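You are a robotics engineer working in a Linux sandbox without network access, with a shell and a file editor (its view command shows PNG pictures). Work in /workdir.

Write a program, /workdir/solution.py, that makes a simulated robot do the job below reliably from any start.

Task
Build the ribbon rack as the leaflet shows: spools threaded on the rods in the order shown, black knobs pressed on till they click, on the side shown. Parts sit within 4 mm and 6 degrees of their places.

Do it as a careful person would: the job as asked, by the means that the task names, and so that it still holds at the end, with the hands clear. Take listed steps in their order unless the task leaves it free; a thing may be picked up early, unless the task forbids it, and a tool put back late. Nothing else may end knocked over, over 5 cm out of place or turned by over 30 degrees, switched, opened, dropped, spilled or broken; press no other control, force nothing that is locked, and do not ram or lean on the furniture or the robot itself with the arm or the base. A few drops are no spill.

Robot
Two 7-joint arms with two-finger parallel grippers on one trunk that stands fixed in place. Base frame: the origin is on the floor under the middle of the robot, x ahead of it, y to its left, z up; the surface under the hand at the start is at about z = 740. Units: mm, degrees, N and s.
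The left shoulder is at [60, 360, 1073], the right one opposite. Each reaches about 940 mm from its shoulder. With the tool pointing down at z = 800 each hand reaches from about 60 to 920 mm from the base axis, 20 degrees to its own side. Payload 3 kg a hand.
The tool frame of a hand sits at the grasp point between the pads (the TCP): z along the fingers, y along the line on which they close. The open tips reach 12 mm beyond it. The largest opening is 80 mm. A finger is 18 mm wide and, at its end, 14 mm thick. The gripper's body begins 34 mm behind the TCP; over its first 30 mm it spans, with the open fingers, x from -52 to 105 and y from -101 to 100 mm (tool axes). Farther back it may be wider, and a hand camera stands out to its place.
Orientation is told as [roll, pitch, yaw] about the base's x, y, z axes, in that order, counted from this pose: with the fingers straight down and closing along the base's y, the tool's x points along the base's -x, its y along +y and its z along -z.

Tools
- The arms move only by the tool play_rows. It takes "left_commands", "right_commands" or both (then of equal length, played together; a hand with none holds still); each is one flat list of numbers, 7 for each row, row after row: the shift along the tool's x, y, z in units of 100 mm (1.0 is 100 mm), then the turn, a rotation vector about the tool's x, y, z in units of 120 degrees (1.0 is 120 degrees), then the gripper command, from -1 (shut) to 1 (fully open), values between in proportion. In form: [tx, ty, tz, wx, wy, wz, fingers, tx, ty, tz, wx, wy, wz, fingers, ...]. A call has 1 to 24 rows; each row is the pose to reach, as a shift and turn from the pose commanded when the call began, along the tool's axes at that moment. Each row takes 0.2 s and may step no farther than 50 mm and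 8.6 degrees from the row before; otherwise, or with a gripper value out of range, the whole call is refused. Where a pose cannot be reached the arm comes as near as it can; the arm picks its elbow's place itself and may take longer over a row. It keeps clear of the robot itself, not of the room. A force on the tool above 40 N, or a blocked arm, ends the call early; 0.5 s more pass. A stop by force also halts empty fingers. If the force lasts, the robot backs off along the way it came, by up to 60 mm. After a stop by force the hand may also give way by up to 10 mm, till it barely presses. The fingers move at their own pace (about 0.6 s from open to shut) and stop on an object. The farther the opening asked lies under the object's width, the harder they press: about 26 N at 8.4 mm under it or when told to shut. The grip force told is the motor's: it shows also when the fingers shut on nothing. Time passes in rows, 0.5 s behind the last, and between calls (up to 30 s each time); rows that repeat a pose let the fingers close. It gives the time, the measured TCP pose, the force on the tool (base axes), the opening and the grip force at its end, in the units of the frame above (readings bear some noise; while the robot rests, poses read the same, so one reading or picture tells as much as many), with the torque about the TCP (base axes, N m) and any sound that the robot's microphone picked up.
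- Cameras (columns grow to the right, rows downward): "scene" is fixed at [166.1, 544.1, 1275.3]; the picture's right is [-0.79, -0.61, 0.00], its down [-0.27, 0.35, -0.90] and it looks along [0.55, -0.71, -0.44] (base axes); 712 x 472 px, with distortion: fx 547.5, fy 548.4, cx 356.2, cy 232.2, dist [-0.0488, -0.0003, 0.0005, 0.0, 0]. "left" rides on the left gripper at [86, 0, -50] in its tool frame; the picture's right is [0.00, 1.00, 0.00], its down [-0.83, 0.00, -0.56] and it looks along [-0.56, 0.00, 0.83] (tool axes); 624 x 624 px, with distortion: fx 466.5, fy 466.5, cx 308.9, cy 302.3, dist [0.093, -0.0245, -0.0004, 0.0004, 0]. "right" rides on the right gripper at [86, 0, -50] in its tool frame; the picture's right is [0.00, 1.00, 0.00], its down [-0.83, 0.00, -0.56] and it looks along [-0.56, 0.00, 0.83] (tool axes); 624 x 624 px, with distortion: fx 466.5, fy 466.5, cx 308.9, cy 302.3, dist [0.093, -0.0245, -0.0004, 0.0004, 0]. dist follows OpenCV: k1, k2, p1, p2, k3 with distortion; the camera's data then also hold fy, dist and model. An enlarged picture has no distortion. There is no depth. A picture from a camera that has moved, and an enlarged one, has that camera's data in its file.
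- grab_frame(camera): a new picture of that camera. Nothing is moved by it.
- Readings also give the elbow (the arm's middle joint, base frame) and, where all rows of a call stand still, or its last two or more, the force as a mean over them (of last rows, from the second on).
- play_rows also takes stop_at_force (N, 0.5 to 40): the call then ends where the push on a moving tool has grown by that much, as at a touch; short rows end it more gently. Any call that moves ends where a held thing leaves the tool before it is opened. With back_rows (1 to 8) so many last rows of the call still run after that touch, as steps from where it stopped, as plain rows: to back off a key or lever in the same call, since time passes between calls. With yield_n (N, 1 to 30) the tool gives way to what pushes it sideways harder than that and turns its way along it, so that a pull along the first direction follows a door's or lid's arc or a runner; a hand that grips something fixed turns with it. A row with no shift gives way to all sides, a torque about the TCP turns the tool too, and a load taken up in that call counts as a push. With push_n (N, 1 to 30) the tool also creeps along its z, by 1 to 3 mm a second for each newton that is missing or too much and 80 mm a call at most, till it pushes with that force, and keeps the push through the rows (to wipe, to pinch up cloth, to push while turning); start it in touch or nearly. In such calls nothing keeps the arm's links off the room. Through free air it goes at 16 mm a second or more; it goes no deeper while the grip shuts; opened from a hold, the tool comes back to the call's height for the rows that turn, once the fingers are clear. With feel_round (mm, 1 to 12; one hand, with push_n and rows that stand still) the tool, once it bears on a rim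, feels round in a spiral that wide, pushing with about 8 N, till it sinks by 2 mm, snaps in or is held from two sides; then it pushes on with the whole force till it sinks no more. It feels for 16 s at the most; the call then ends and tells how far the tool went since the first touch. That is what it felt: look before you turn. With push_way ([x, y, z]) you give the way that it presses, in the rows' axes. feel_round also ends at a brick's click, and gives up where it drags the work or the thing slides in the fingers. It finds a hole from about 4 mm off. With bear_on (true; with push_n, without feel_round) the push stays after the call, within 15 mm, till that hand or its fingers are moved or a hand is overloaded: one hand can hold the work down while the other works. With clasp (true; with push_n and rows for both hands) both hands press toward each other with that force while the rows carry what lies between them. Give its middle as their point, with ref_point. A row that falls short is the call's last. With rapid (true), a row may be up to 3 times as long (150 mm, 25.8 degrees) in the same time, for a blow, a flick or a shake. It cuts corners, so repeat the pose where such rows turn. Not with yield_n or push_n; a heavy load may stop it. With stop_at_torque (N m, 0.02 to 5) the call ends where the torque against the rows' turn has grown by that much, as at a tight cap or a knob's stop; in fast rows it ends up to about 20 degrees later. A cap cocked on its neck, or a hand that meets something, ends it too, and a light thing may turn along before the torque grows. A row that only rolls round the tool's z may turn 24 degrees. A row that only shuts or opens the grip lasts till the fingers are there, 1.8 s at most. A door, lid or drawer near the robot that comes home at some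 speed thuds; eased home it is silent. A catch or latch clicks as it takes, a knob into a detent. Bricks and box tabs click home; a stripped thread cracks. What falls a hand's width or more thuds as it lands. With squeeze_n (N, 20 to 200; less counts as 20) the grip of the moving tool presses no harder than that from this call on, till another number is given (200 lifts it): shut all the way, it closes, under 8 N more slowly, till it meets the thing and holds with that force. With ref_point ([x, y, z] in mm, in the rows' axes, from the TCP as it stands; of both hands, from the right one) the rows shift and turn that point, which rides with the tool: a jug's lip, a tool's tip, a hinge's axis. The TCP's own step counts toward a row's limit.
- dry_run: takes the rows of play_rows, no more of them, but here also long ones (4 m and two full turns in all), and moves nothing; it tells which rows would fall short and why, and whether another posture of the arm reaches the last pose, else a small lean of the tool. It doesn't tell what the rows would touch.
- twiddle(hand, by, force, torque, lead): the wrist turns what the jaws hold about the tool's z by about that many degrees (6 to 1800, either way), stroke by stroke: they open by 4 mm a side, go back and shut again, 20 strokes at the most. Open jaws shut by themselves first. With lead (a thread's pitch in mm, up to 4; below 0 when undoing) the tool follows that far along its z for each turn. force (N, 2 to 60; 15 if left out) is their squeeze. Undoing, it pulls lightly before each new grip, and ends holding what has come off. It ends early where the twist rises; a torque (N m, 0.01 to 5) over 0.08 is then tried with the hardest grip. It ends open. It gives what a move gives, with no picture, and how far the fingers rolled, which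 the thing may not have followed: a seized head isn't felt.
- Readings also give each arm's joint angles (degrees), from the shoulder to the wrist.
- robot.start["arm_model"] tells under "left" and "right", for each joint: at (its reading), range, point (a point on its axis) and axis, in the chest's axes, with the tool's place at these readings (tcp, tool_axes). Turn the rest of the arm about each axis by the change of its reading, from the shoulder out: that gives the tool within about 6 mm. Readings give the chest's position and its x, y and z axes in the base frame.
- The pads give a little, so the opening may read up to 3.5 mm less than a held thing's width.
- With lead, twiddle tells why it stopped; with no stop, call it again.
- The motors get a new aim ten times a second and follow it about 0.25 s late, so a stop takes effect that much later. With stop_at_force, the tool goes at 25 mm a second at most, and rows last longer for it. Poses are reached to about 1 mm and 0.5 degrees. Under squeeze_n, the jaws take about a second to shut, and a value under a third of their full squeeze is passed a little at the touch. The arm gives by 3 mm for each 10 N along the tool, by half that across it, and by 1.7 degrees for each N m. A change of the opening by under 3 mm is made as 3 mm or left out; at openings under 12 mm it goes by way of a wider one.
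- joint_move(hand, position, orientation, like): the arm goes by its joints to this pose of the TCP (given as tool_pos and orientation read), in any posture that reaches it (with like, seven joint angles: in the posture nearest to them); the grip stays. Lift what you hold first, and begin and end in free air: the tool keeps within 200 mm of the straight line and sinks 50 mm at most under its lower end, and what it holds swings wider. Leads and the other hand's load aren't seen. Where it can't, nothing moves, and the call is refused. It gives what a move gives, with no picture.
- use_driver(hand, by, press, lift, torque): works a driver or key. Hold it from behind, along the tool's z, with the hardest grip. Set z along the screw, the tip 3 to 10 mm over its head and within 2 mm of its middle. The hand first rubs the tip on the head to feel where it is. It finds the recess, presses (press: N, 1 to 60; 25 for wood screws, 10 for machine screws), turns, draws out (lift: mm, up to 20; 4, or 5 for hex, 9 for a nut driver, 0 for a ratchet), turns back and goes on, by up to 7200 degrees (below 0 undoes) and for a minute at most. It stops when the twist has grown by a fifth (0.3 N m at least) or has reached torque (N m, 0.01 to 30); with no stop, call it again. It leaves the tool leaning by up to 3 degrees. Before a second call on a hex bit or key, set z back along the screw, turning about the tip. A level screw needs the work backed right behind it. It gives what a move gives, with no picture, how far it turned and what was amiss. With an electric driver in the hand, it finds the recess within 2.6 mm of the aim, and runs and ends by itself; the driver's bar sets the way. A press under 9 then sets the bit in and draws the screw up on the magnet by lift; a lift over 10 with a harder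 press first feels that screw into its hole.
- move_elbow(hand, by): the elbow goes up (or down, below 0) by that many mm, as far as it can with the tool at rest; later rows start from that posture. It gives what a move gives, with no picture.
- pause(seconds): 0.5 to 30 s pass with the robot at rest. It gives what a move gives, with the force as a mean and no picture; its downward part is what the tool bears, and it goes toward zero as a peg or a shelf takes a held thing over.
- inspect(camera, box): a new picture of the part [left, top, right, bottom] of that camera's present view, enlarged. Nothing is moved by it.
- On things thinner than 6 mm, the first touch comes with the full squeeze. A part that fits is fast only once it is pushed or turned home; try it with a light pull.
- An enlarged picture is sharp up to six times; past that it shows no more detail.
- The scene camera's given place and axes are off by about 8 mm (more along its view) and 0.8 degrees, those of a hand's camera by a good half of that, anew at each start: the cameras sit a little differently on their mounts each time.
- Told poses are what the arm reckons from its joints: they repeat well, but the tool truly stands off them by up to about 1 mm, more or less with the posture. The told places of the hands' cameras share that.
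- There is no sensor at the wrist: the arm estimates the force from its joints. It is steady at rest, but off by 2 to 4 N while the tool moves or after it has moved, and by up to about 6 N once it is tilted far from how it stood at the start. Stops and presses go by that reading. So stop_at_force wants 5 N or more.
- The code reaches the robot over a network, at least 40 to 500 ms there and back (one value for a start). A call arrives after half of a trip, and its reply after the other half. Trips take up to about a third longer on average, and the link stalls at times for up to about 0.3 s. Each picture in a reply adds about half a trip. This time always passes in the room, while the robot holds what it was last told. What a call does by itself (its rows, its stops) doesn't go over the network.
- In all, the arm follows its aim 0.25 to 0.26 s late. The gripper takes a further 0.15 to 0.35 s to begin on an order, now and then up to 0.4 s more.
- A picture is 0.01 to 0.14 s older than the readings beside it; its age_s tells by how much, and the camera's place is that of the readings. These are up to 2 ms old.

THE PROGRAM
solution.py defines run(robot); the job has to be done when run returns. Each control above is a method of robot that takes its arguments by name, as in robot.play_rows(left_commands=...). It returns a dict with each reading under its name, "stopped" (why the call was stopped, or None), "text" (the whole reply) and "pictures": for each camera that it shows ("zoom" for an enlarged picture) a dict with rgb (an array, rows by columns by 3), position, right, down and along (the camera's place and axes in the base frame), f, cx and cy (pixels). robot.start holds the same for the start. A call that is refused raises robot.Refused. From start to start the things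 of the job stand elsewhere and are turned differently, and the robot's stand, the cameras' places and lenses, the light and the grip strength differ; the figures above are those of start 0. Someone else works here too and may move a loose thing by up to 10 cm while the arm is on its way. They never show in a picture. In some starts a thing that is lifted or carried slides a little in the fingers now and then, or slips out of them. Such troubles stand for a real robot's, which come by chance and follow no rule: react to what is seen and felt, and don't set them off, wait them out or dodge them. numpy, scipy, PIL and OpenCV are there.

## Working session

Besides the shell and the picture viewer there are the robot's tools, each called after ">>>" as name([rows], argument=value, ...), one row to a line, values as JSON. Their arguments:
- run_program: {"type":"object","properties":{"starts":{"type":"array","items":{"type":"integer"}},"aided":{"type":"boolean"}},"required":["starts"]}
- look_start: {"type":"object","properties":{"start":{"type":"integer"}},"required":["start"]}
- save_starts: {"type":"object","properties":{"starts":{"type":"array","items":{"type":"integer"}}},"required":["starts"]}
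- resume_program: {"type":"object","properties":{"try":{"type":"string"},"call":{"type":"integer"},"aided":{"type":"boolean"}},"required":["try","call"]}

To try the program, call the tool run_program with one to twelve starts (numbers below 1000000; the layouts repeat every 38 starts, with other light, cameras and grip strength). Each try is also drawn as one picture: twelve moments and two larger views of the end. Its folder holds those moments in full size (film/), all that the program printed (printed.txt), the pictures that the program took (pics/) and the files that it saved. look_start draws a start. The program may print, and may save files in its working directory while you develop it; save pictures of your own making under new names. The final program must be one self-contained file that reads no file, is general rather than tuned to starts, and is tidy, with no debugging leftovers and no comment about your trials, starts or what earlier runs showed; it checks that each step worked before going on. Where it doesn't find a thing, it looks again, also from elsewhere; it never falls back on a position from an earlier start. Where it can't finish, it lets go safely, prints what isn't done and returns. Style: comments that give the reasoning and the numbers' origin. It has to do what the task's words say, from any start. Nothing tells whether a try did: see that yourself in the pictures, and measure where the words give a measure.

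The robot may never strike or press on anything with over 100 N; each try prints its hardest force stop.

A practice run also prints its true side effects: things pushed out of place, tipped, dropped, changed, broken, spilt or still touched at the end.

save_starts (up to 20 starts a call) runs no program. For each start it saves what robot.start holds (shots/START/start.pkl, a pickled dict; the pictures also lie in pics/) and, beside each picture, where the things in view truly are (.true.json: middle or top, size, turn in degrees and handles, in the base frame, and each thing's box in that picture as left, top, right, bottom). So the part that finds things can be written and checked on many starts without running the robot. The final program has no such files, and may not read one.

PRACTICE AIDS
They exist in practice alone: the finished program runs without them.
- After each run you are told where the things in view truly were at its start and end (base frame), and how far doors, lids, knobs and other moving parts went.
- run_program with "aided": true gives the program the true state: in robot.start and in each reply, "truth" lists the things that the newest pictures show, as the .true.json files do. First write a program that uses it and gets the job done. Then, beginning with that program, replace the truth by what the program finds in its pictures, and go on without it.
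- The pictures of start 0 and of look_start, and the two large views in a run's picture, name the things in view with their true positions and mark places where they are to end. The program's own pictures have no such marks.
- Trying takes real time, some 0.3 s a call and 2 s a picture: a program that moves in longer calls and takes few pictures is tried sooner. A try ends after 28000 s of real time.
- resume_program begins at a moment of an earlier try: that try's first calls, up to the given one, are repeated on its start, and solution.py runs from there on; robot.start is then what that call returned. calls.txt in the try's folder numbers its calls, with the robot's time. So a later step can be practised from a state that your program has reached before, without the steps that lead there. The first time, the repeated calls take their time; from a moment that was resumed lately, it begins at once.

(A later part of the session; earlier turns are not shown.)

```bash
cd /workdir && cat src/p7_handling.py
```

```text
# --------------------------------------------------------------------------
# Grips
# --------------------------------------------------------------------------

AWKWARD = 7.5       # a grip's cost; plain ones cost under 4, those at the edge of reach up to 7


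@dataclass(eq=False)
class Grip:
    cost: float
    tool: np.ndarray      # the hand's pose in the part's frame
    opening: float
    width: float          # the part's, between the pads
    give: float = 4.5     # the pads give, so the opening may read that much under the width

    @property
    def for_letting_go(self):
        """The fingers need to open less when they begin on the part."""
        return replace(self, opening=min(self.opening, self.width + 7))


def reaching_down(x, tips, yaw, lean):
    """The hand over (x, 0), with its fingertips' lowest corner at this height."""
    depth = 12 * np.cos(np.radians(lean)) + 9 * abs(np.sin(np.radians(lean)))
    return hand_pose((x, 0, tips + depth), yaw, lean)


def side_grips():
    """On solid wood with the palm clear of the tall end, best over the centre of gravity.

    A side that lies on its face can only be taken across its low end, from foot to shoulder.
    """
    grips = [Grip(cost + abs(lean) / 15, hand_pose(point, 0, lean), 34, 12)
             for cost, point in ((0, (13, 0, 93)), (4, (49, 0, 101)))
             for lean in (0, 10, 20, -10, -20, -30)]
    for (cost, x, width), roll, yaw, lean, tips in itertools.product(
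            ((0, -19, 69.3), (2, -45, 66)), (90, -90), (0, 180), (0, 20, -20, 40, -40), (2, 5)):
        tool = shift(z=width / 2) @ turn('x', roll) @ reaching_down(x, tips - 6, yaw, lean)
        grips.append(Grip(AWKWARD + cost + abs(lean) / 20 + tips / 2, tool, OPEN, width))
    return grips


def rail_grips():
    """Best taken toward its end under the camera, which then shows whether it has slid.

    The fingertips stay 2 mm above the mat.  The other grips only serve to get a rail out of
    a tight place (by its top edge, near an end, with the hand keeled over) or when it has toppled.
    """
    grips = []
    for x, lean, keel, (opening, tips) in itertools.product(
            (-12, 0, -28, 15, 30, -45, 45, -70, 70), (0, 14, 26, -15, -30, -42), (0, 12, -12),
            ((28, 2), (20, 2), (24, 14.2))):
        makeshift = (tips > 2) + (keel != 0) + (abs(x) > 30)
        cost = abs(lean) / 20 + abs(x + 12) / 20 + 3 * (x > 0) + (opening < 26)
        tips += abs(keel) / 12 * (1.5 + opening / 10)
        if not (keel and lean not in (0, -30)):
            tool = shift(z=tips) @ turn('x', keel) @ reaching_down(x, 0, 0, lean)
            grips.append(Grip(cost + AWKWARD * makeshift, tool, opening, 12))
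    for (roll, width, height), x, lean, spare in itertools.product(
            ((90, 20, 12), (-90, 20, 12), (180, 12, 20)), (45, -45, 0, 72, -72),
            (0, 20, -20, -40), (16, 8)):
        tool = shift(z=10) @ turn('x', roll) @ reaching_down(x, 2 - height / 2, 0, lean)
        cost = AWKWARD + abs(lean) / 20 + abs(abs(x) - 45) / 15 + (spare < 10)
        grips.append(Grip(cost, tool, width + spare, width))
    return grips


def spool_grips():
    """Across the rim, the fingertips 2.5 mm above its lower face.

    The steep leans turn a spool that has landed on its edge flat again.  Higher up, or 5 mm
    short of its middle, the pads still hold, which helps under the ledge.
    """
    return [Grip(abs(lean) / 25 + (opening < 70) + 3 * (abs(lean) > 30) + 2 * (tips > 3) + short / 2,
                 shift(y=np.copysign(short, -lean)) @ reaching_down(0, tips - 10, 90, lean),
                 opening, 2 * SPOOL_RADIUS)
            for lean in (0, 12, 22, -15, -30, -45, -60, -75) for opening in (74, 65)
            for tips, short in ((2.5, 0), (2.5, 5), (8, 0), (8, 5))]


def knob_grips():
    """Across the head, as deep as the ground allows, from any angle to the knob's axis.

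    A lying knob has to be turned upright; at 50 degrees both ends of the way share that turn.
    Grips on its two ends or over its corners only serve to get it out of a tight place.
    """
    grips = [Grip(abs(abs(angle) - 50) / 40 + (angle < 0) + cost + (depth - 2.5) / 8,
                  shift(z=8) @ turn('z', 90) @ turn('y', -angle) @ shift(z=-depth), opening, 24)
             for angle in range(-170, 181, 10) for depth in (2.5, 4.5, 6.5)
             for cost, opening in ((0, 40), (1, 32), (3, 28.5))]
    for (yaw, z, width), sign, half, lean, tips in itertools.product(
            ((0, 16, 32), (22, 16, 38), (45, 16, 38), (67, 7.5, 26)), (1, -1), (0, 180),
            (0, 20, -20, 40, -40, -55, -68), (-9, -3)):
        tool = shift(z=z) @ turn('x', 90) @ reaching_down(0, tips, sign * yaw + half, lean)
        cost = AWKWARD + abs(lean) / 20 + (tips > -9) + (yaw > 0)
        grips += [Grip(cost, tool, width + 9, width, 10)] if yaw or sign > 0 else []
    return grips


def rod_grips():
    """Across the spools near the middle; held by an end, a loaded rod droops out of the pads.

    Best with a pad on two spools, which keeps the rod from tilting in their holes.
    """
    return [Grip(cost + abs(abs(lean) - 90) / 20 + (lean > 0) + depth / 4 + (opening < 70),
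                 hand_pose((0, 0, z), 90, lean) @ shift(z=-depth), opening, 2 * SPOOL_RADIUS)
            for cost, z in ((0, 92), (0.3, 72), (2.5, 112), (2.5, 52))
            for lean in (-90, -75, -60, -105, 90, 75, 105) for depth in (1, 5)
            for opening in (72, 65)]


def rod_end_grips(z):
    """Half the pads on the head or knob at this end, clear of the side; enough to lead it."""
    return [Grip(abs(abs(lean) - 90) / 30 + depth / 4 + (opening < 35),
                 hand_pose((0, 0, z), 90, lean) @ shift(z=-depth), opening, 24)
            for lean in (-90, 90, -70, 70, -110, 110, -50, 50, -130, 130) for depth in (1, 5)
            for opening in (38, 31)]


def base_grips():
    """The base is too wide for the fingers, but their shut tips can press on it."""
    return [Grip(abs(x + 30) / 30 + abs(y) / 10 + abs(lean) / 15,
                 shift(y=y) @ reaching_down(x, BASE_TOP + 3, yaw, lean), 0, 0)
            for x in (-30, -60, 0) for y in (0, 20, -20) for yaw in (0, 90) for lean in (0, 15)]


GRIPS = {kind: sorted(grips(), key=lambda grip: grip.cost) for kind, grips in (
    ('base', base_grips), ('side', side_grips), ('rail', rail_grips), ('spool', spool_grips),
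    ('knob', knob_grips), ('loaded rod', rod_grips))}
ROLLS = {'knob': (0, 15, -15, 30, -30), 'spool': (0, 20, -20),
         'loaded rod': (0, 20, -20, 35, -35, 48, -48)}


def likenesses(kind, at):
    """The poses that a part at this one cannot be told from, each with a cost for gripping so.

    Grips on round parts close along x, so on a lying part x is best kept level.
    """
    if kind not in ROLLS:
        return [(0, at), (0, at @ turn('z', 180))] if kind == 'rail' else [(0, at)]
    axis = at[:3, 2]
    if abs(axis[2]) > 0.7:
        axes = [-axis if kind == 'spool' and axis[2] < 0 else axis]
        spins = [(0, spin) for spin in range(0, 360, 15)]
    else:
        axes = [axis, -axis] if kind == 'spool' else [axis]
        spins = [(abs(roll) / 30, roll + half) for roll in ROLLS[kind] for half in (0, 180)]
    return [(cost, axis_pose(at[:3, 3], axis) @ turn('z', spin))
            for cost, spin in spins for axis in axes]


# --------------------------------------------------------------------------
# Choosing a grip
# --------------------------------------------------------------------------

HOVER = 75.0        # this far back from a grip, the camera looks right at it
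CLOSE = 40.0        # and from here the fingertips are still above the parts that lie flat
LIFT = 35.0         # clears a stand, a holder and the parts that lie flat

# How an arm gets to a part and away with it: its posture drawn back along the fingers, its
# posture with the part lifted, and the shift that lifts it.
Station = namedtuple('Station', 'cost back above lift')
Choice = namedtuple('Choice', 'cost part at arm grip station', defaults=[None] * 5)


def hand_gap(tool, end, opening, things):
    """The hand's least gap to the things, up to 15 mm, on the straight way from a grip."""
    gap = 15.0
    for share in (0, 0.2, 0.4, 0.7, 1):
        if gap > 0:
            gap = min(gap, hand_clearance(blend(tool, end, share), opening, things))
    return gap


def fingers_gap(tool, opening, things):
    """The same for the way along the fingers."""
    return hand_gap(tool, tool @ shift(z=-HOVER), opening, things)


class Grasping(Stock):
    """Finds the grips that serve at both ends of a part's way."""

    def __init__(self, robot):
        super().__init__(robot)
        self.failed = []      # the tool's poses in the grips that went wrong

    def above_ground(self, *but):
        return [thing for thing in self.things(*but) if thing.kind not in GROUND]

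    def station(self, arm, part, at, grip, rise, extra=(), other_joints=None):
        """Can the arm grip the part at this pose, coming along the fingers, and lift it?"""
        tool, around = at @ grip.tool, self.above_ground(part) + [*extra]
        ground = [thing for thing in self.furniture if thing.kind in GROUND]
        itself = Thing(part.kind, at)
        caution = arm.caution
        if tool[2, 2] > 0.3 or hand_clearance(tool, grip.opening, ground + [itself]) < 1.2 * caution:
            return None
        postures = list(arm.choices(tool, arm.joints, int(3 / caution)))
        gap_in = fingers_gap(tool, grip.opening, around) if postures else 0
        if gap_in < 2 * caution:
            return None
        lifts = [shift(z=rise)]
        # Under the ledge, or at the edge of reach, a free part may yet come out along the fingers.
        slanting = tool[:3, 2] * rise / min(tool[2, 2], -0.5)
        if all(clearance(itself.skin + share * slanting, 0, around) > 2 for share in (0, 0.5, 1)):
            lifts.append(shift(*slanting))
        other_joints = arm.partner.parked if other_joints is None else other_joints
        for detour, lift in enumerate(lifts):
            gap = min(gap_in, hand_gap(tool, lift @ tool, grip.width, around))
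            for joints in postures if gap > 2 * caution else ():
                way = [joints] + [arm.follow(joints, end)
                                  for end in (tool @ shift(z=-HOVER), lift @ tool)]
                if all(q is not None and
                       self.arm_gap(arm, q, ground + around, other_joints) > 8 * caution for q in way):
                    cost = np.mean([arm.awkwardness(q) for q in way]) + 3 * (1 - gap / 15) ** 2
                    return Station(cost + detour + self.mistrust(tool), *way[1:], lift)
        return None

    def mistrust(self, tool):
        """A grip like one that has failed costs more, so that another is tried."""
        changes = [untwist(inv(tool) @ failed) for failed in self.failed]
        return 2.5 * sum(np.abs(change).max() < 20 for change in changes)

    def best_station(self, arm, part, grip, places, rise, limit=np.inf, extra=()):
        """The easiest of some places (cost, pose) for a part so held, if any is under the limit."""
        best = Choice(limit)
        for cost, at in sorted(((cost + more, at) for cost, place in places
                                for more, at in likenesses(part.kind, place)),
                               key=lambda place: place[0]):
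            station = cost < best.cost - 0.3 and self.station(arm, part, at, grip, rise, extra)
            if station and cost + station.cost < best.cost:
                best = Choice(cost + station.cost, part, at, arm, grip, station)
        return best if best.arm else Choice(np.inf)

    def placing(self, part, places, rise):
        """A function that tells what it costs an arm to bring the part there with a grip."""
        return functools.cache(lambda arm, grip: self.best_station(
            arm, part, grip.for_letting_go, places, rise).cost)

    def best_grip(self, part, onward, extra=(), grips=None):
        """The easiest way to take the part, given the cost of going on with each grip."""
        best = Choice(np.inf)
        for grip, arm in itertools.product(grips or GRIPS[part.kind], self.arms):
            taking = self.best_station(arm, part, grip, [(grip.cost, part.at)], LIFT, best.cost,
                                       extra)
            if taking.arm and taking.cost + onward(arm, grip) < best.cost:
                best = taking._replace(cost=taking.cost + onward(arm, grip))
        return best

    def is_stuck(self, part):
        return self.best_grip(part, lambda arm, grip: 0).arm is None

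    def counter_grips(self, part, arm, grip, placing):
        """How the other hand could take a board so held and place it, as (grip, likeness)."""
        for other, (_, like) in itertools.product(GRIPS[part.kind], likenesses(part.kind, shift())):
            tool = like @ other.tool
            if (other.cost < AWKWARD
                    and fingers_gap(tool, other.opening, hand_things(grip.tool, grip.width)) > 5
                    and fingers_gap(grip.tool, grip.opening, hand_things(tool, other.width)) > 5
                    and placing(arm.partner, other) < np.inf):
                yield other, like

    def best_meeting(self, giver, placing):
        """Where in mid-air a board is best passed on: the giver's posture, the taker's choice.

        The choice's pose counts from the board's own, which may yet change a little.
        """
        part, taker, things = giver.held, giver.partner, self.things()
        grips = list(itertools.islice(self.counter_grips(part, giver, giver.grip, placing), 5))
        posture, best = None, Choice(np.inf)
        # Low and beside the rack is best, in case it falls again.
        for (cost, y, z), yaw, roll in itertools.product(
                ((0, 230, 130), (0, -230, 130), (1, 200, 210), (1, -200, 210), (3, 0, 250)),
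                range(0, 360, 30), range(0, 360, 45)):
            at = (self.mat.at @ flat_pose(-130, y, z, yaw) @ turn('x', roll)
                  @ shift(*-middle_of(part.kind)))
            tool = at @ inv(part.place)
            for joints in giver.choices(tool, giver.joints, 2) if tool[2, 2] < 0.2 else ():
                own = cost + giver.awkwardness(joints)
                if (own > best.cost or self.gap_at(giver, joints, things) < 15
                        or giver.follow(joints, tool @ shift(z=-HOVER)) is None):
                    continue
                for grip, like in grips:
                    station = self.station(taker, part, at @ like, grip, 0,
                                           hand_things(tool, giver.gap), joints)
                    total = own + grip.cost + placing(taker, grip) + (station or Choice(np.inf)).cost
                    if total < best.cost:
                        posture, best = joints, Choice(total, part, like, taker, grip, station)
        return posture, best

    def free_places(self, part, keep_out=()):
< truncated lines 292-305 >
...10 and all(self.level_at(point) == MAT_Z for point in outermost):
                    places.append((4 * (1 - gap / 60) + np.linalg.norm(p - part.middle) / 300, at))
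        return sorted(places, key=lambda place: place[0])


# --------------------------------------------------------------------------
# Picking up and putting down
# --------------------------------------------------------------------------

TOUCH = 10.0        # N; well over what the arm's force reading errs by while it moves
TRIES = 8


class Handling(Grasping):
    """Carries parts without losing track of how they lie in the fingers."""

    def approach(self, choice):
        """Bring the opened fingers before the part."""
        arm, opening = choice.arm, choice.grip.opening
        choice.part.at = choice.at
        if arm.gap > opening + 3:
            arm.set_fingers(opening)
        self.failed.append(choice.at @ choice.grip.tool)      # till the way there has worked
        self.travel(arm, choice.station.back)
        self.failed.pop()
        if arm.gap < opening - 3:
            arm.set_fingers(opening)

    def advance(self, arm, part, tool, short=0.0):
        """Move the fingers up to so far short of a grip, feeling for anything in their way."""
        goal = tool @ shift(z=-short)
        if (arm.play(goal, step=25, stop_at_force=TOUCH, rest=1)
                or np.linalg.norm(arm.tool[:3, 3] - goal[:3, 3]) > 3):
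            self.give_up(arm, tool, f'the fingers met something on their way to the {part.name}')

    def give_up(self, arm, tool, why):
        self.failed.append(tool)
        arm.glide(tool @ shift(z=-HOVER), step=15)
        raise Trouble(why)

    def shut_on(self, arm, part, grip):
        arm.set_fingers(0)
        if not -grip.give < arm.gap - grip.width < 1.5:
            arm.set_fingers(grip.opening)
            self.give_up(arm, arm.aim, f'the fingers did not shut squarely on the {part.name}')
        part.join(arm)
        arm.held, arm.grip, arm.held_gap = part, grip, arm.gap

    def take(self, choice):
        """Shut the fingers on a part."""
        _, part, _, arm, grip, _ = choice
        log('pick', part.name, arm.side, 'cost', round(choice.cost, 1), untwist(grip.tool).round(), grip.opening, 'tool z', (choice.at @ grip.tool)[:3, 2].round(2), 't', arm.reading['t'])  #DBG
        self.park(arm.partner)
        part.haunts['taken from'] = part.at
        self.approach(choice)
        # Someone may move things at any time, so look on arrival and again just short of the part.
        for short, doubt in ((CLOSE, 1.0), (0, 0.4)):
            view, planned = arm.look(), part.at @ grip.tool
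            if not self.confirm(part, view, doubt * np.array(SPREADS[part.kind])):
                self.failed.append(planned)
                self.lose(part)
                self.take_stock(view)
                raise Trouble(f'the {part.name} is not where it was')
            self.take_stock(view, part)
            tool = part.at @ grip.tool
            if (np.abs(untwist(inv(planned) @ tool)).max() > 10
                    or fingers_gap(tool, grip.opening, self.above_ground(part)) < 0.5):
                raise Trouble(f'the {part.name} does not lie as it seemed to')
            self.advance(arm, part, tool, short)
        self.shut_on(arm, part, grip)

    def pick(self, choice):
        """Take a part and lift it."""
        part, arm = choice.part, choice.arm
        self.take(choice)
        if part.kind == 'loaded rod' and part.at[2, 2] > 0.9:      # it sinks in its spools
            part.at = raised(part.at, -SPOOL_PLAY)
        if arm.rows(self.way_out(arm, choice.station.lift)):
            raise Trouble(f'the {part.name} met something as it was lifted')
        self.check_hold(arm, arm.look())

    def way_out(self, arm, lift):
        """The poses by which a part is lifted.

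        A rod that is held upright by its spools hangs loose in them, so it is tipped over in the
        same move, as far as there is room; best so that the fingers come to point down.
        """
        way = [blend(arm.aim, lift @ arm.aim, k / 3) for k in (1, 2, 3)]
        if arm.held.kind != 'loaded rod' or abs(arm.held.at[2, 2]) < 0.9:
            return way
        things, down = self.obstacles(arm), -np.sign(arm.aim[2, 0])
        for count, (axis, sign) in itertools.product(
                (7, 5, 3), (('y', down), ('z', 1), ('z', -1), ('y', -down))):
            poses = [raised(way[-1] @ turn(axis, 7.5 * k * sign), 4 * k)
                     for k in range(1, count + 1)]
            joints = arm.joints
            if all((joints := arm.follow(joints, T)) is not None
                   and self.gap_at(arm, joints, things) > 5 for T in poses):
                log('TIP', count, axis, sign * down)  #DBG
                return way + poses
        log('TIP none')  #DBG
        return way

    def hand_over(self, giver, placing):
        """Pass a board to the other hand, which can then stand it upright."""
        posture, choice = self.best_meeting(giver, placing)
        _, part, like, taker, grip, _ = choice
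        if taker is None:
            raise Trouble(f'the {giver.held.name} cannot be passed to the other hand')
        log('hand over', part.name, 'cost', round(choice.cost, 1), untwist(grip.tool).round(), 'at', giver.links(posture)[0][:3, 2:].T.round(2).tolist())  #DBG
        self.travel(giver, posture)
        self.check_hold(giver, giver.look())
        self.approach(choice._replace(at=part.at @ like))
        self.advance(taker, part, part.at @ grip.tool)
        self.shut_on(taker, part, grip)
        self.let_go(giver)
        self.check_hold(taker, taker.look())
        self.park(giver)
        return taker

    def find(self, parts, home):
        """Those of the parts whose places are known, after looking for the others."""
        for part in parts:
            part.haunts['bound for'] = home
            if part in self.astray:
                self.seek(part)
        if all(part in self.astray for part in parts):
            raise Trouble(f'the {parts[0].name} is nowhere to be seen')
        return [part for part in parts if part in self.parts]

    def fetch(self, parts, places, rise):
        """Get one of the parts into a hand that can take it to one of the places."""
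        placings = {part: self.placing(part, places, rise) for part in parts}

        def worth(part):
            def onward(arm, grip):
                cost = placings[part](arm, grip)
                if cost == np.inf and part.kind in BOARDS:
                    if any(self.counter_grips(part, arm, grip, placings[part])):
                        return 2 * AWKWARD
                return cost
            return self.best_grip(part, onward)

        for arm in self.arms:
            if arm.held and arm.held not in parts:
                self.lay_down(arm)
        if not any(arm.held for arm in self.arms):
            self.pick(self.choose(parts, worth))
        arm = next(arm for arm in self.arms if arm.held)
        if arm.held.kind in BOARDS and placings[arm.held](arm, arm.grip) == np.inf:
            return self.hand_over(arm, placings[arm.held])
        return arm

    def choose(self, parts, worth):
        """The best grip.  An awkward one is a risk too, so first make room if that helps much."""
        for last in (False, False, False, True):
            choices = {part: worth(part) for part in parts if part in self.parts}
            order = sorted(choices, key=lambda part: choices[part].cost)
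            best = choices[order[0]] if order else Choice(np.inf)
            log('costs', [round(float(c.cost), 2) for c in choices.values()])  #DBG
            if last or best.cost < AWKWARD or not any(
                    self.make_room(part, worth, best.cost - 3) for part in order):
                break
        if best.arm is None:
            for part in order if parts[0].kind in SMALL_PARTS else ():
                self.lose(part)      # it may not lie as it seemed to, so look for it anew
            raise Trouble(f'no grip takes the {parts[0].name} to its place')
        return best

    def make_room(self, part, worth, limit):
        """Move the part, or a neighbour, so that its worth (a cost) gets under the limit."""
        if part.kind in SMALL_PARTS and self.move_aside(part, worth, limit):
            return True
        stuck = self.is_stuck(part)
        for other in self.things(part):
            if (other.kind in SMALL_PARTS and not other.carrier
                    and clearance(other.skin, 0, [part], 100) < 100):
                self.parts.remove(other)
                helps = not self.is_stuck(part) and (stuck or worth(part).cost < limit)
                self.parts.append(other)
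                if helps and self.move_aside(other, keep_out=[Thing('elbow room', part.at)]):
                    return True
        return False

    def move_aside(self, part, worth=None, limit=np.inf, keep_out=()):
        """Lay the part down elsewhere, if that brings its worth under the limit."""
        if self.is_stuck(part):
            return False
        before, places = part.at, []
        for count, (cost, part.at) in enumerate(self.free_places(part, keep_out)[:40]):
            later = worth(part).cost if worth else 0
            places += [(cost + later, part.at)] if later < limit else []
            if len(places) == 10 or count == 15 and not places:
                break
        part.at = before
        choice = self.best_grip(part, self.placing(part, places, LIFT))
        log('aside', part.name, len(places), round(choice.cost, 2))  #DBG
        if choice.arm:
            self.pick(choice)
            self.put_down(choice.arm, places)
        return choice.arm is not None

    def put_down(self, arm, places):
        part, at = arm.held, self.bring(arm, places, LIFT)
        view = arm.look()
        self.check_hold(arm, view)
        self.take_stock(view)
        if not self.best_station(arm, part, arm.present_grip, [(0, at)], LIFT).arm:
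            raise Trouble(f'the place for the {part.name} is no longer free')
        self.hold_at(arm, blend(part.at, at, 0.7), step=15, stop_at_force=TOUCH)
        self.hold_at(arm, raised(at, -1.5), step=3, stop_at_force=TOUCH)
        self.let_go(arm)
        part.at = at
        if not self.confirm(part, arm.look()):
            self.lose(part)

    def lay_down(self, arm):
        """Get rid of the held part: at a free place or, failing that, right under the hand."""
        part = arm.held
        places = self.free_places(part)[:40]
        if self.best_station(arm, part, arm.present_grip, places, LIFT).arm:
            self.put_down(arm, places)
        else:
            self.hold_at(arm, raised(part.at, BENCH_Z - part.skin[:, 2].min()), stop_at_force=7)
            self.let_go(arm)
            self.lose(part)

    def hold_at(self, arm, at, **options):
        """Move the held part to this pose; tells whether it met something on the way."""
        return arm.play(at @ inv(arm.held.place), rest=1, **options)

    def check_hold(self, arm, view):
        """See how the part lies in the fingers now; it may have slid or turned on the pads."""
        part, before = arm.held, arm.held.place
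        # The pads leave a part free to slide along the tool's x and z, and to turn about its y.
        spreads = (2, 0.7, 2, 0.5, 2, 0.5), (7, 0.7, 7, 1, 12, 1)
        if part.kind in BOARDS and abs(before[1, 1]) > 0.7:      # edge-on, that does not show
            spreads = [(0.02, 0.7, 0.02, 0.5, 0.02, 0.5)]
        for spread in spreads:
            edges = fit(part, view, [], spread, view.tool)
            log('   hold', part.name, 'support', round(edges.support, 2), 'share', round(edges.share, 2), 'moved', untwist(part.place @ inv(before)).round(2))  #DBG
            if edges.support > 0.5:
                return
            part.place = before

    def tie(self, view):
        """Each arm errs by about 1 mm, so shift a view till it shows the rack where it is known."""
        known = self.base.at
        if self.confirm(self.base, view, (1.5, 1.5, 1.5, 0.2, 0.2, 0.4)):
            view.tool = known @ inv(self.base.at) @ view.tool
        self.base.at = known
        return view

    def watch(self, arm):
        """Have the other camera look at a held board's face, which shows how far it has slid."""
        part, before = arm.held, arm.held.place
        yaws = [heading(arm.tool[:3, 1]) + half + aside
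                for aside in (0, 25, -25, 45, -45, 60, -60) for half in (0, 180)]
        views = itertools.chain(*(self.views_of(part.middle, distance, yaws, (55, 45, 68))
                                  for distance in (280, 380)))
        for view in itertools.islice(views, 1):
            edges = fit(part, self.tie(view), self.in_the_way(), (6, 0.3, 4, 0.1, 3, 0.1), arm.tool)
            log('   WATCH', part.name, 'support', round(edges.support, 2), 'share', round(edges.share, 2), 'moved', untwist(part.place @ inv(before)).round(2))  #DBG
            if edges.support < LIKELY:
                part.place = before

    def bring(self, arm, places, rise):
        """Carry the held part to above the easiest of the places, and return its pose there."""
        best = self.best_station(arm, arm.held, arm.present_grip, places, rise)
        if best.arm is None:
            raise Trouble(f'as it lies in the fingers, the {arm.held.name} cannot reach its place')
        self.travel(arm, best.station.above)
        return best.at

    def let_go(self, arm):
        """Open the fingers and draw them back."""
        if arm.held.carrier is arm:
            arm.held.join(None)
        arm.held = None
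        arm.set_fingers(arm.grip.for_letting_go.opening)
        arm.glide(arm.aim @ shift(z=-HOVER), step=15)

    def recover(self, lay_down):
        """Get the hands clear after trouble, and find out where a part that fell has gone."""
        fallen = []
        for arm in self.arms:
            arm.wait(1.5)      # lets the fingers shut and a fallen part come to rest
            if arm.has_dropped:
                fallen.append(arm.held)
                self.lose(arm.held)
                arm.held = None
                arm.set_fingers(arm.gap + 12)      # in case a corner of it is still caught
            self.get_clear(arm)
        for part in fallen:
            self.seek(part)
        for arm in self.arms:
            if arm.held and lay_down:
                self.lay_down(arm)

    def persist(self, step, *args):
        """Repeat a step, which checks its own result, till it is done."""
        for attempt in range(TRIES):
            try:
                if attempt:      # a part that has failed twice gets a new grip
                    self.recover(lay_down=attempt % 2 == 0)
                return step(*args)
            except Trouble as trouble:
                print(f'Trouble: {trouble}.')
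                log('TROUBLE', trouble)  #DBG
                last = trouble
        raise last
```

```bash
cd /workdir && cat src/p8_steps.py
```

```text
# --------------------------------------------------------------------------
# The leaflet's steps
# --------------------------------------------------------------------------

# How far the rack may stand from where it was last seen, after being worked on.
NUDGED = (1.5, 1.5, 0.4, 0.1, 0.1, 0.5)
# The arms reach all of the rack only with the base's front edge drawn up to the rods' holders,
# which begin at -156 on the mat.
WORKING_EDGE = -152.0
FIRM = 32.0            # N; push fits take up to 25, and the force reading errs by some
# No finger fits between a rod's spools and the rail beside them, so a rod is let go in or just
# over the mouths of its notches: so far toward the rack's low end, and so high.
ROD_RELEASES = ((0, 12), (2, 17), (4, 21), (6, 26), (7, 31), (8, 36), (8, 41))
# Where to feel for a rod's tip, whose bevel forgives a good millimetre: a lattice that reaches
# farthest along the camera's line of sight (x), since a picture tells range worst.
FEELERS = sorted(((1.8 * (i + j / 2), 1.56 * j, 0) for i in range(-4, 5) for j in range(-2, 3)),
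                 key=lambda offset: np.hypot(offset[0], 1.5 * offset[1]))[:17]


def is_home(part, at):
    """The task allows 4 mm and 6 degrees, and a picture errs a little.

    A loaded rod is harder to see, but it has no play: an end that is out lies 19 mm too high.
    """
    return part.is_at(at, *((6, 5) if part.kind == 'loaded rod' else (3.2, 4.5)))


class Builder(Handling):
    def build(self, parts, carrier, place, set_in):
        """Have one of the parts set in at its place, unless one lies there; check the result."""
        home = carrier.at @ place
        parts = self.find([part for part in parts if part.carrier in (None, *self.arms)
                           or is_home(part, home)], home)
        there = [part for part in parts
                 if part.carrier not in self.arms and is_home(part, home)]
        astride = [part for part in parts      # in the way of any other
                   if clearance(part.skin, 0, [Thing(part.kind, home)]) < 10]
        part = there[0] if there else set_in(astride or parts, carrier, place)
        part.join(None)
        (self.see_in_rack if carrier is self.base else self.see_on_rod)(part, carrier, place)
        part.join(carrier)

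    def height_left(self, arm, at):
        """How far the held part is above this pose."""
        return arm.held.at[2, 3] - at[2, 3]

    def sight_rack(self, arm):
        """See the held part and the rack in one picture, so that the arm's errors cancel."""
        view = arm.look()
        self.check_hold(arm, view)
        self.see_rack(view)

    def see_rack(self, view):
        base = self.base
        before = base.at = flat_pose(*base.at[:2, 3], MAT_Z, heading(base.at[:3, 0]))
        if all(self.confirm(base, view, spread) is False for spread in (NUDGED, None)):
            self.find_rack(view)
            if not base.is_at(before, 3, 3):
                raise Trouble('the base has been moved')

    def find_rack(self, view):
        views = itertools.chain([view], self.overviews(self.arms))
        if not any(self.find_base(view, heading(self.base.at[:3, 0])) for view in views):
            raise Trouble('the base is nowhere to be seen')

    def see_in_rack(self, part, base, place):
        """Look at the rack from aslant, and from more sides while the part's fit is in doubt."""
        turns = (50, -50, 90, -90, 20, -20) if part.kind == 'side' else (0, 45, -45, 90, -90, 20)
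        yaws, start = np.add(turns, heading(base.at[:3, 0])), inv(base.at) @ part.at
        views, support = [], 1
        for doubt, view in zip((1.5, 4, 8), self.views_of(part.middle, 230, yaws)):
            (self.tie if views else self.see_rack)(view)
            views.append(view)
            part.at = base.at @ start
            support = joint_support(
                fit_views(part, views, self.in_the_way(), np.repeat([doubt, doubt / 2], 3)))
            log('FIT', part.name, len(views), 'support', round(support, 2), untwist(inv(base.at @ place) @ part.at).round(1), is_home(part, base.at @ place), truth_of(view.arm, part.name[-3:]))  #DBG
            if support > FALLEN and is_home(part, base.at @ place):
                return
        part.witnesses = views
        if support <= FALLEN:
            self.lose(part)
        raise Trouble(f'the {part.name} is not seen to have gone home')

    # ---- steps 1 and 2

    def working_pose(self):
        """The base squared to the mat, the way it lies; it looks the same from both ends."""
        yaw = 90 * round(heading((inv(self.mat.at) @ self.base.at)[:3, 0]) / 90)
        return self.mat.at @ flat_pose(WORKING_EDGE + (87 if yaw % 180 else 102), 0, 0, yaw)

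    def room_to_roll(self, part):
        """How far a knob that lies on the mat can roll before it leaves that, up to 12 mm."""
        head, way = carry(part.at, (0, 0, 7)), np.cross(part.at[:3, 2], Z_AXIS)
        if part.kind != 'knob' or self.level_at(head) < MAT_Z:
            return np.inf
        return min((abs(length) for length in range(-12, 13)
                    if self.level_at(head + length * way) < MAT_Z), default=np.inf)

    def clear_working_place(self):
        """Move away what lies where the base is to go, or could not be taken beside the rack.

        First come knobs on the mat's very edge, which the least jolt sends off the bench.
        """
        for part in list(self.astray):
            self.seek(part)
        goal = self.working_pose()
        swept = [Thing('base', blend(self.base.at, goal, k / 2)) for k in range(3)]
        to_come = swept[-1:] + [Thing('loaded rod', rod.at) for rod in self.rods]
        to_come += [Thing('side', goal @ place) for place in SIDE_PLACES.values()]
        to_come += [Thing('rail', goal @ place) for place in RAIL_PLACES.values()]
        small_parts = [part for part in self.parts if part.kind in SMALL_PARTS]
        for part in sorted(small_parts, key=self.room_to_roll):
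            top = self.rods[0].at @ (KNOB_PLACE if part.kind == 'knob' else shift(z=ROD_LENGTH))
            placing = self.placing(part, [(0, top)], LIFT)

            def worth(part):
                return self.best_grip(part, placing, to_come)

            if part not in self.parts:
                continue
            if clearance(part.skin, 0, swept) < 22:
                self.move_aside(part, keep_out=swept + to_come)
            elif self.room_to_roll(part) < np.inf:
                self.move_aside(part, worth, np.inf, swept + to_come)
            elif part.kind != 'rail' and clearance(part.skin, 0, to_come, 120) < 120:
                cost = worth(part).cost
                log('later', part.name, round(cost, 1))  #DBG
                if cost > AWKWARD:
                    self.move_aside(part, worth, cost - 3, swept + to_come)

    def sides_in_order(self):
        """The first side goes into the base where it lies, the second at the working place."""
        slots = self.base.at @ SIDE_PLACES['right'], self.working_pose() @ SIDE_PLACES['left']
        return min(itertools.permutations(self.named('side')), key=lambda sides: sum(
            min(self.best_grip(side, self.placing(side, [(0, slot)], 50)).cost, 4 * AWKWARD)
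            + np.linalg.norm(side.middle - slot[:3, 3]) / 200 for side, slot in zip(sides, slots)))

    def draw_out_base(self):
        """Press on the base and draw it toward the working place; the pads grip best."""
        base = self.base
        for arm in self.arms:
            if arm.held:
                self.lay_down(arm)
        way = shift(*0.7 * (self.working_pose() - base.at)[:3, 3])
        choice = self.best_grip(base, self.placing(base, [(0, way @ base.at)], LIFT))
        arm = choice.arm
        if arm is None:
            raise Trouble('no hand gets at the base')
        log('DRAW', arm.side, untwist(choice.grip.tool).round(), way[:3, 3].round())  #DBG
        self.park(arm.partner)
        self.approach(choice)
        self.see_rack(arm.look())
        self.advance(arm, base, base.at @ choice.grip.tool)
        arm.play(raised(arm.aim, -8), step=1, stop_at_force=6)
        arm.play(way @ arm.aim, step=3, rest=1, push_n=7)
        arm.play(arm.aim @ shift(z=-HOVER), step=15, rest=1)
        arm.note(arm.reading)      # the pushing has shifted the robot's aim
        base.at = way @ base.at
        self.find_rack(arm.look())

    def set_side(self, sides, base, place):
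        """A slot is only 1 mm longer than a side, so set one corner in first and then level it."""
        room = [thing for thing in self.furniture if thing.kind == 'room']
        if clearance(carry(base.at @ place, SKINS['side']), 0, room) < 14:      # under the ledge
            self.draw_out_base()
        arm = self.fetch(sides, [(0, base.at @ place)], 50)
        side = arm.held
        self.bring(arm, [(0, base.at @ place)], 50)
        self.sight_rack(arm)

        def tip(x, z, angle, across=0, step=2):
            corner = base.at @ place @ shift(x - 90, across, z)
            return self.hold_at(arm, corner @ turn('y', -angle) @ shift(x=90), step=step,
                                stop_at_force=TOUCH)

        # The side's foot is tapered and forgives 2.3 mm across the slot.
        for attempt, (inset, across) in enumerate(((6, 0), (10, 0), (10, 3), (10, -3))):
            tip(inset, 22, 3.5, step=20)
            self.sight_rack(arm)
            if attempt == 1:
                self.watch(arm)
            if not (tip(inset, 18, 3.5, across) or tip(inset, 8.5, 3.5, across)):
                tip(3 - inset, 8.5, 3.5, across)      # up to the slot's end
                x = carry(inv(base.at @ place) @ side.at, (-90, 0, 0))[0] + 90
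                if not tip(x, 8, 0, across):
                    tip(x, -6, 0, across)
            left = self.height_left(arm, base.at @ place)
            log('SIDE left', inset, across, round(left, 1))  #DBG
            if left < 6:      # on the slot's rim it would stand 14 high
                break
            arm.glide(raised(arm.tool, 24 - left), step=10)
        else:
            raise Trouble('the side does not go into its slot')
        self.slide_base(arm)
        self.let_go(arm)
        side.at = base.at @ place
        return side

    def slide_base(self, arm):
        """The side in its slot serves as a handle to bring the base to the working place."""
        self.see_rack(arm.look())
        goal, held = self.working_pose(), inv(self.base.at) @ arm.tool
        if not self.base.is_at(goal, 6, 2):
            try:
                arm.play(raised(goal @ held, 1), step=4, turn_step=1.5, rest=1, stop_at_force=20)
            finally:
                self.base.at = arm.tool @ inv(held)
            log('SLIDE', untwist(inv(goal) @ self.base.at).round(1))  #DBG

    # ---- step 3

    def across_sides(self, place):
        """Move a place that spans the rack to suit the sides, which have play in their slots."""
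        x, _, z = place[:3, 3]
        ends = [carry(side.place, (x, 0, z - SLOT_FLOOR)) for side in self.named('side')]
        right, left = sorted(ends, key=lambda end: end[1])
        middle = (left + right) / 2
        return flat_pose(*middle[:2], 0, heading(left - right) - 90) @ shift(x=-x) @ place

    def set_rail(self, rails, base, place):
        arm = self.fetch(rails, [(0, base.at @ place)], 35)
        rail, place = arm.held, inv(base.at) @ self.bring(arm, [(0, base.at @ place)], 35)
        self.sight_rack(arm)
        # The bevels forgive 1.5 mm either way, so steps of 2 miss nothing.
        for attempt, offset in enumerate([(0, 0), (0, 0), (0, 2), (0, -2), (2, 0), (-2, 0)]):
            if attempt < 2:
                self.hold_at(arm, raised(base.at @ place, 19), step=15, stop_at_force=TOUCH)
                self.sight_rack(arm)
            if attempt == 1:
                self.watch(arm)
            seat = base.at @ shift(*offset) @ self.across_sides(place)
            if not self.hold_at(arm, raised(seat, 12), step=10, stop_at_force=TOUCH):
                self.hold_at(arm, raised(seat, -8), step=2, stop_at_force=TOUCH)
            left = self.height_left(arm, seat)
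            log('RAIL left', offset, round(left, 1))  #DBG
            if abs(left) < 2.5:      # caught on an edge it would stand 6 to 8 high
                break
            arm.glide(raised(arm.tool, 16 - min(left, 6)), step=10)
            if left < 0:
                self.lay_down(arm)
                raise Trouble('the rail has sunk past its seat')
        else:      # left alone it may yet drop in, or else it shows what is amiss
            self.hold_at(arm, base.at @ self.across_sides(place), step=2, stop_at_force=TOUCH)
        self.let_go(arm)
        rail.at = base.at @ self.across_sides(place)
        return rail

    # ---- steps 4 and 5

    def lower_onto(self, arm, rod, place, above, below):
        """Lower the held part from above the rod's tip to just under its place on the rod."""
        for count, offset in enumerate(FEELERS[:1] + FEELERS):
            if count < 2:
                view = arm.look()
                self.check_hold(arm, view)
                self.confirm(rod, view, (1.5, 1.5, 0.7, 0.4, 0.4, 0.01))
            sight = turn('z', heading(rod.middle - view.pose[:3, 3]))
            goal = shift(*carry(sight, offset)) @ rod.at @ place
            self.hold_at(arm, raised(goal, above), step=20)
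            self.hold_at(arm, raised(goal, -below), step=3, stop_at_force=7)
            left = self.height_left(arm, goal)
            log('ONTO', arm.held.name, np.round(offset, 1), round(left, 1))  #DBG
            if left < 5:
                return
            arm.glide(raised(arm.tool, above + 3 + 10 * (count == 0) - left), step=15)
        raise Trouble(f'the {arm.held.name} does not go on the rod')

    def see_on_rod(self, part, rod, place):
        """Check that a part which was let go has come to lie at its place on the rod."""
        near = self.nearest_arms(part.middle)[0]
        views = itertools.chain([near.look()], self.views_of(part.middle, 200, (0, 40, -40)))
        for view in itertools.islice(views, 3):
            there = self.confirm(part, view, (1.2, 1.2, 2, 1, 1, 0.01))
            there, part.at = there and part.is_at(rod.at @ place, 5, 10), rod.at @ place
            if there:
                return
        self.lose(part)
        raise Trouble(f'the {part.name} is not on the rod')

    def thread(self, spools, rod, place):
        """Slide a spool down the rod as far as the palm allows, and let it sink from there."""
        low = max(ROD_LENGTH - 32, place[2, 3] + 1)
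        clear, places = ROD_LENGTH + 15 - low, [(0, rod.at @ shift(z=low))]
        arm = self.fetch(spools, places, clear + 40)
        spool = arm.held
        self.lower_onto(arm, rod, inv(rod.at) @ self.bring(arm, places, clear + 40), clear, 0)
        self.let_go(arm)
        spool.at = rod.at @ place
        return spool

    def set_knob(self, knobs, rod, place):
        """The socket slides freely over the rod's last 11 mm, but for the very last one."""
        places = [(0, rod.at @ place)]
        arm = self.fetch(knobs, places, 35)
        knob, place = arm.held, inv(rod.at) @ self.bring(arm, places, 35)
        self.robot.heard.clear()
        self.lower_onto(arm, rod, place, 15, 2)
        self.let_go(arm)
        knob.at = rod.at @ place
        return knob

    def press_knob(self, rod):
        """Push with the shut fingertips, since a knob slides in the grip from about 18 N on."""
        top = carry(rod.at, (0, 0, LOADED_LENGTH))
        poses = [hand_pose(top + (0, 0, 12 + CLOSE), yaw) for yaw in (0, 30, -30, 60, -60)]
        for arm in self.nearest_arms(top):
            if not self.has_clicked() and self.go_to(arm, poses):
                arm.set_fingers(0)
                above = arm.aim
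                arm.glide(above @ shift(z=CLOSE - 4), step=20, stop_at_force=TOUCH)
                # The arm gives by 3 mm for each 10 N.
                arm.play(above @ shift(z=CLOSE + 14), step=1, stop_at_force=FIRM)
                log('PRESS', arm.tool[2, 3] - 12 - top[2], arm.reading[arm.side + '_force'], self.robot.heard)  #DBG
                arm.glide(above, step=20)
                break
        if not self.has_clicked():
            raise Trouble('the knob has not clicked')
        # From here on rod, spools and knob are one part.
        self.parts = [part for part in self.parts if part.carrier is not rod]
        rod.kind = rod.name = 'loaded rod'

    def has_clicked(self):
        return any(word in sound for sound in self.robot.heard for word in ('snap', 'click'))

    def ease_in(self, rod, home):
        """Lead a rod that lies on the sides into its notches, best by its higher end.

        Tells whether there was a grip for that.
        """
        places = [((up - 4) / 8, raised(home, up)) for up in (4, 12, 17)]
        for end in sorted((0, LOADED_LENGTH), key=lambda z: -carry(rod.at, (0, 0, z))[2]):
            choice = self.best_grip(rod, self.placing(rod, places, LIFT), grips=rod_end_grips(end))
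            log('EASE', end, round(choice.cost, 1))  #DBG
            if choice.arm:
                break
        else:
            return False
        arm = choice.arm
        self.take(choice)
        goal = self.best_station(arm, rod, arm.present_grip, places, LIFT).at
        if goal is not None:
            # The pads square the rod to the rack, while its other end stays where it rests.
            arm.play(raised(arm.aim, 4), stop_at_force=TOUCH)
            height = max(carry(rod.at, (0, 0, end))[2] - goal[2, 3], 0)
            self.hold_at(arm, raised(goal, height), step=3, turn_step=2, stop_at_force=TOUCH)
            self.hold_at(arm, goal, step=3, stop_at_force=7)
            rod.at = home
        self.let_go(arm)
        return True

    def lay_rod(self, rods, base, place):
        rod, home = rods[0], base.at @ self.across_sides(place)
        if not rod.carrier and rod.is_at(home, 45, 20) and self.ease_in(rod, home):
            return rod
        places = [((up - 12) / 8, base.at @ shift(-forward, 0, up) @ place)
                  for forward, up in ROD_RELEASES]
        arm = self.fetch(rods, places, 75)
        release = inv(base.at) @ self.bring(arm, places, 75)
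        lift = rod.at[:3, 3] - carry(base.at, release[:3, 3])
        # The flanges' bevels lead the necks into the notches from 3 mm to either side.
        for along in (0, 2.5, -2.5):
            for share in (0.6, 0.3, 0):
                self.sight_rack(arm)
                goal = base.at @ shift(y=along) @ self.across_sides(release)
                if self.hold_at(arm, shift(*share * lift) @ goal, step=8 if share else 3,
                                stop_at_force=7):
                    break
            left = self.height_left(arm, goal)
            log('ROD left', along, round(left, 1), release[:3, 3].round(1), lift.round())  #DBG
            if left < 6:
                break
            arm.glide(shift(*lift / 2) @ arm.tool, step=10)
        else:
            raise Trouble('the rod has not found its notches')
        self.let_go(arm)
        rod.at = base.at @ self.across_sides(place)
        return rod

    # ---- the whole job

    def steps(self):
        """The steps in the leaflet's order, as (what it is, method, arguments)."""
        # If the base lies crosswise, its right slot is the nearer one.
        frame = [(f'the {which} side', self.build, ([side], self.base, place, self.set_side))
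                 for (which, place), side in zip(SIDE_PLACES.items(), self.sides_in_order())]
        frame += [(f'the {which} rail', self.build,
                   (self.named('rail'), self.base, place, self.set_rail))
                  for which, place in RAIL_PLACES.items()]
        # Once the sides have left their stands, parts that were hemmed in can be moved too.
        clearing = ('making room', self.clear_working_place, ())
        steps = [clearing, *frame[:2], clearing, *frame[2:]]
        for (which, colours), rod in zip(SPOOL_ORDER.items(), self.rods):
            for count, colour in enumerate(colours):
                place = shift(z=KNOB_LENGTH + SPOOL_HEIGHT * (count + 0.5))
                steps.append((f'the {colour} spool', self.build,
                              (self.named(colour), rod, place, self.thread)))
            steps += [(f'setting the {which} knob on', self.build,
                       (self.named('knob'), rod, KNOB_PLACE, self.set_knob)),
                      (f'pressing the {which} knob home', self.press_knob, (rod,)),
                      (f'the {which} rod', self.build,
                       ([rod], self.base, ROD_PLACES[which], self.lay_rod))]
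            frame.append(steps[-1])
        # Later work may have disturbed earlier work, so go over the rack once more.
        return steps + [('checking ' + name, *step) for name, *step in frame[:-1]]

    def finish(self):
        """Put down whatever is still held, and take both hands away from the work."""
        self.recover(lay_down=True)
        for arm in self.arms:
            self.park(arm)


def run(robot):
    builder = Builder(robot)
    left_to_do = ['the whole rack']
    try:
        builder.persist(builder.first_look)
        steps = builder.steps()
        left_to_do = [name for name, _, _ in steps]
        builder._order = [steps[k][2][0][0] for k in (1, 2)]; checkpoint(builder, 0)  #DBG
        for _, step, arguments in steps:
            builder.persist(step, *arguments)
            left_to_do.pop(0)
            checkpoint(builder, len(steps) - len(left_to_do))  #DBG
    except Trouble:
        print('Not done:', ', '.join(left_to_do) + '.')
    try:
        builder.persist(builder.finish)
    except Trouble:
        print('Not done: taking the hands away.')
```

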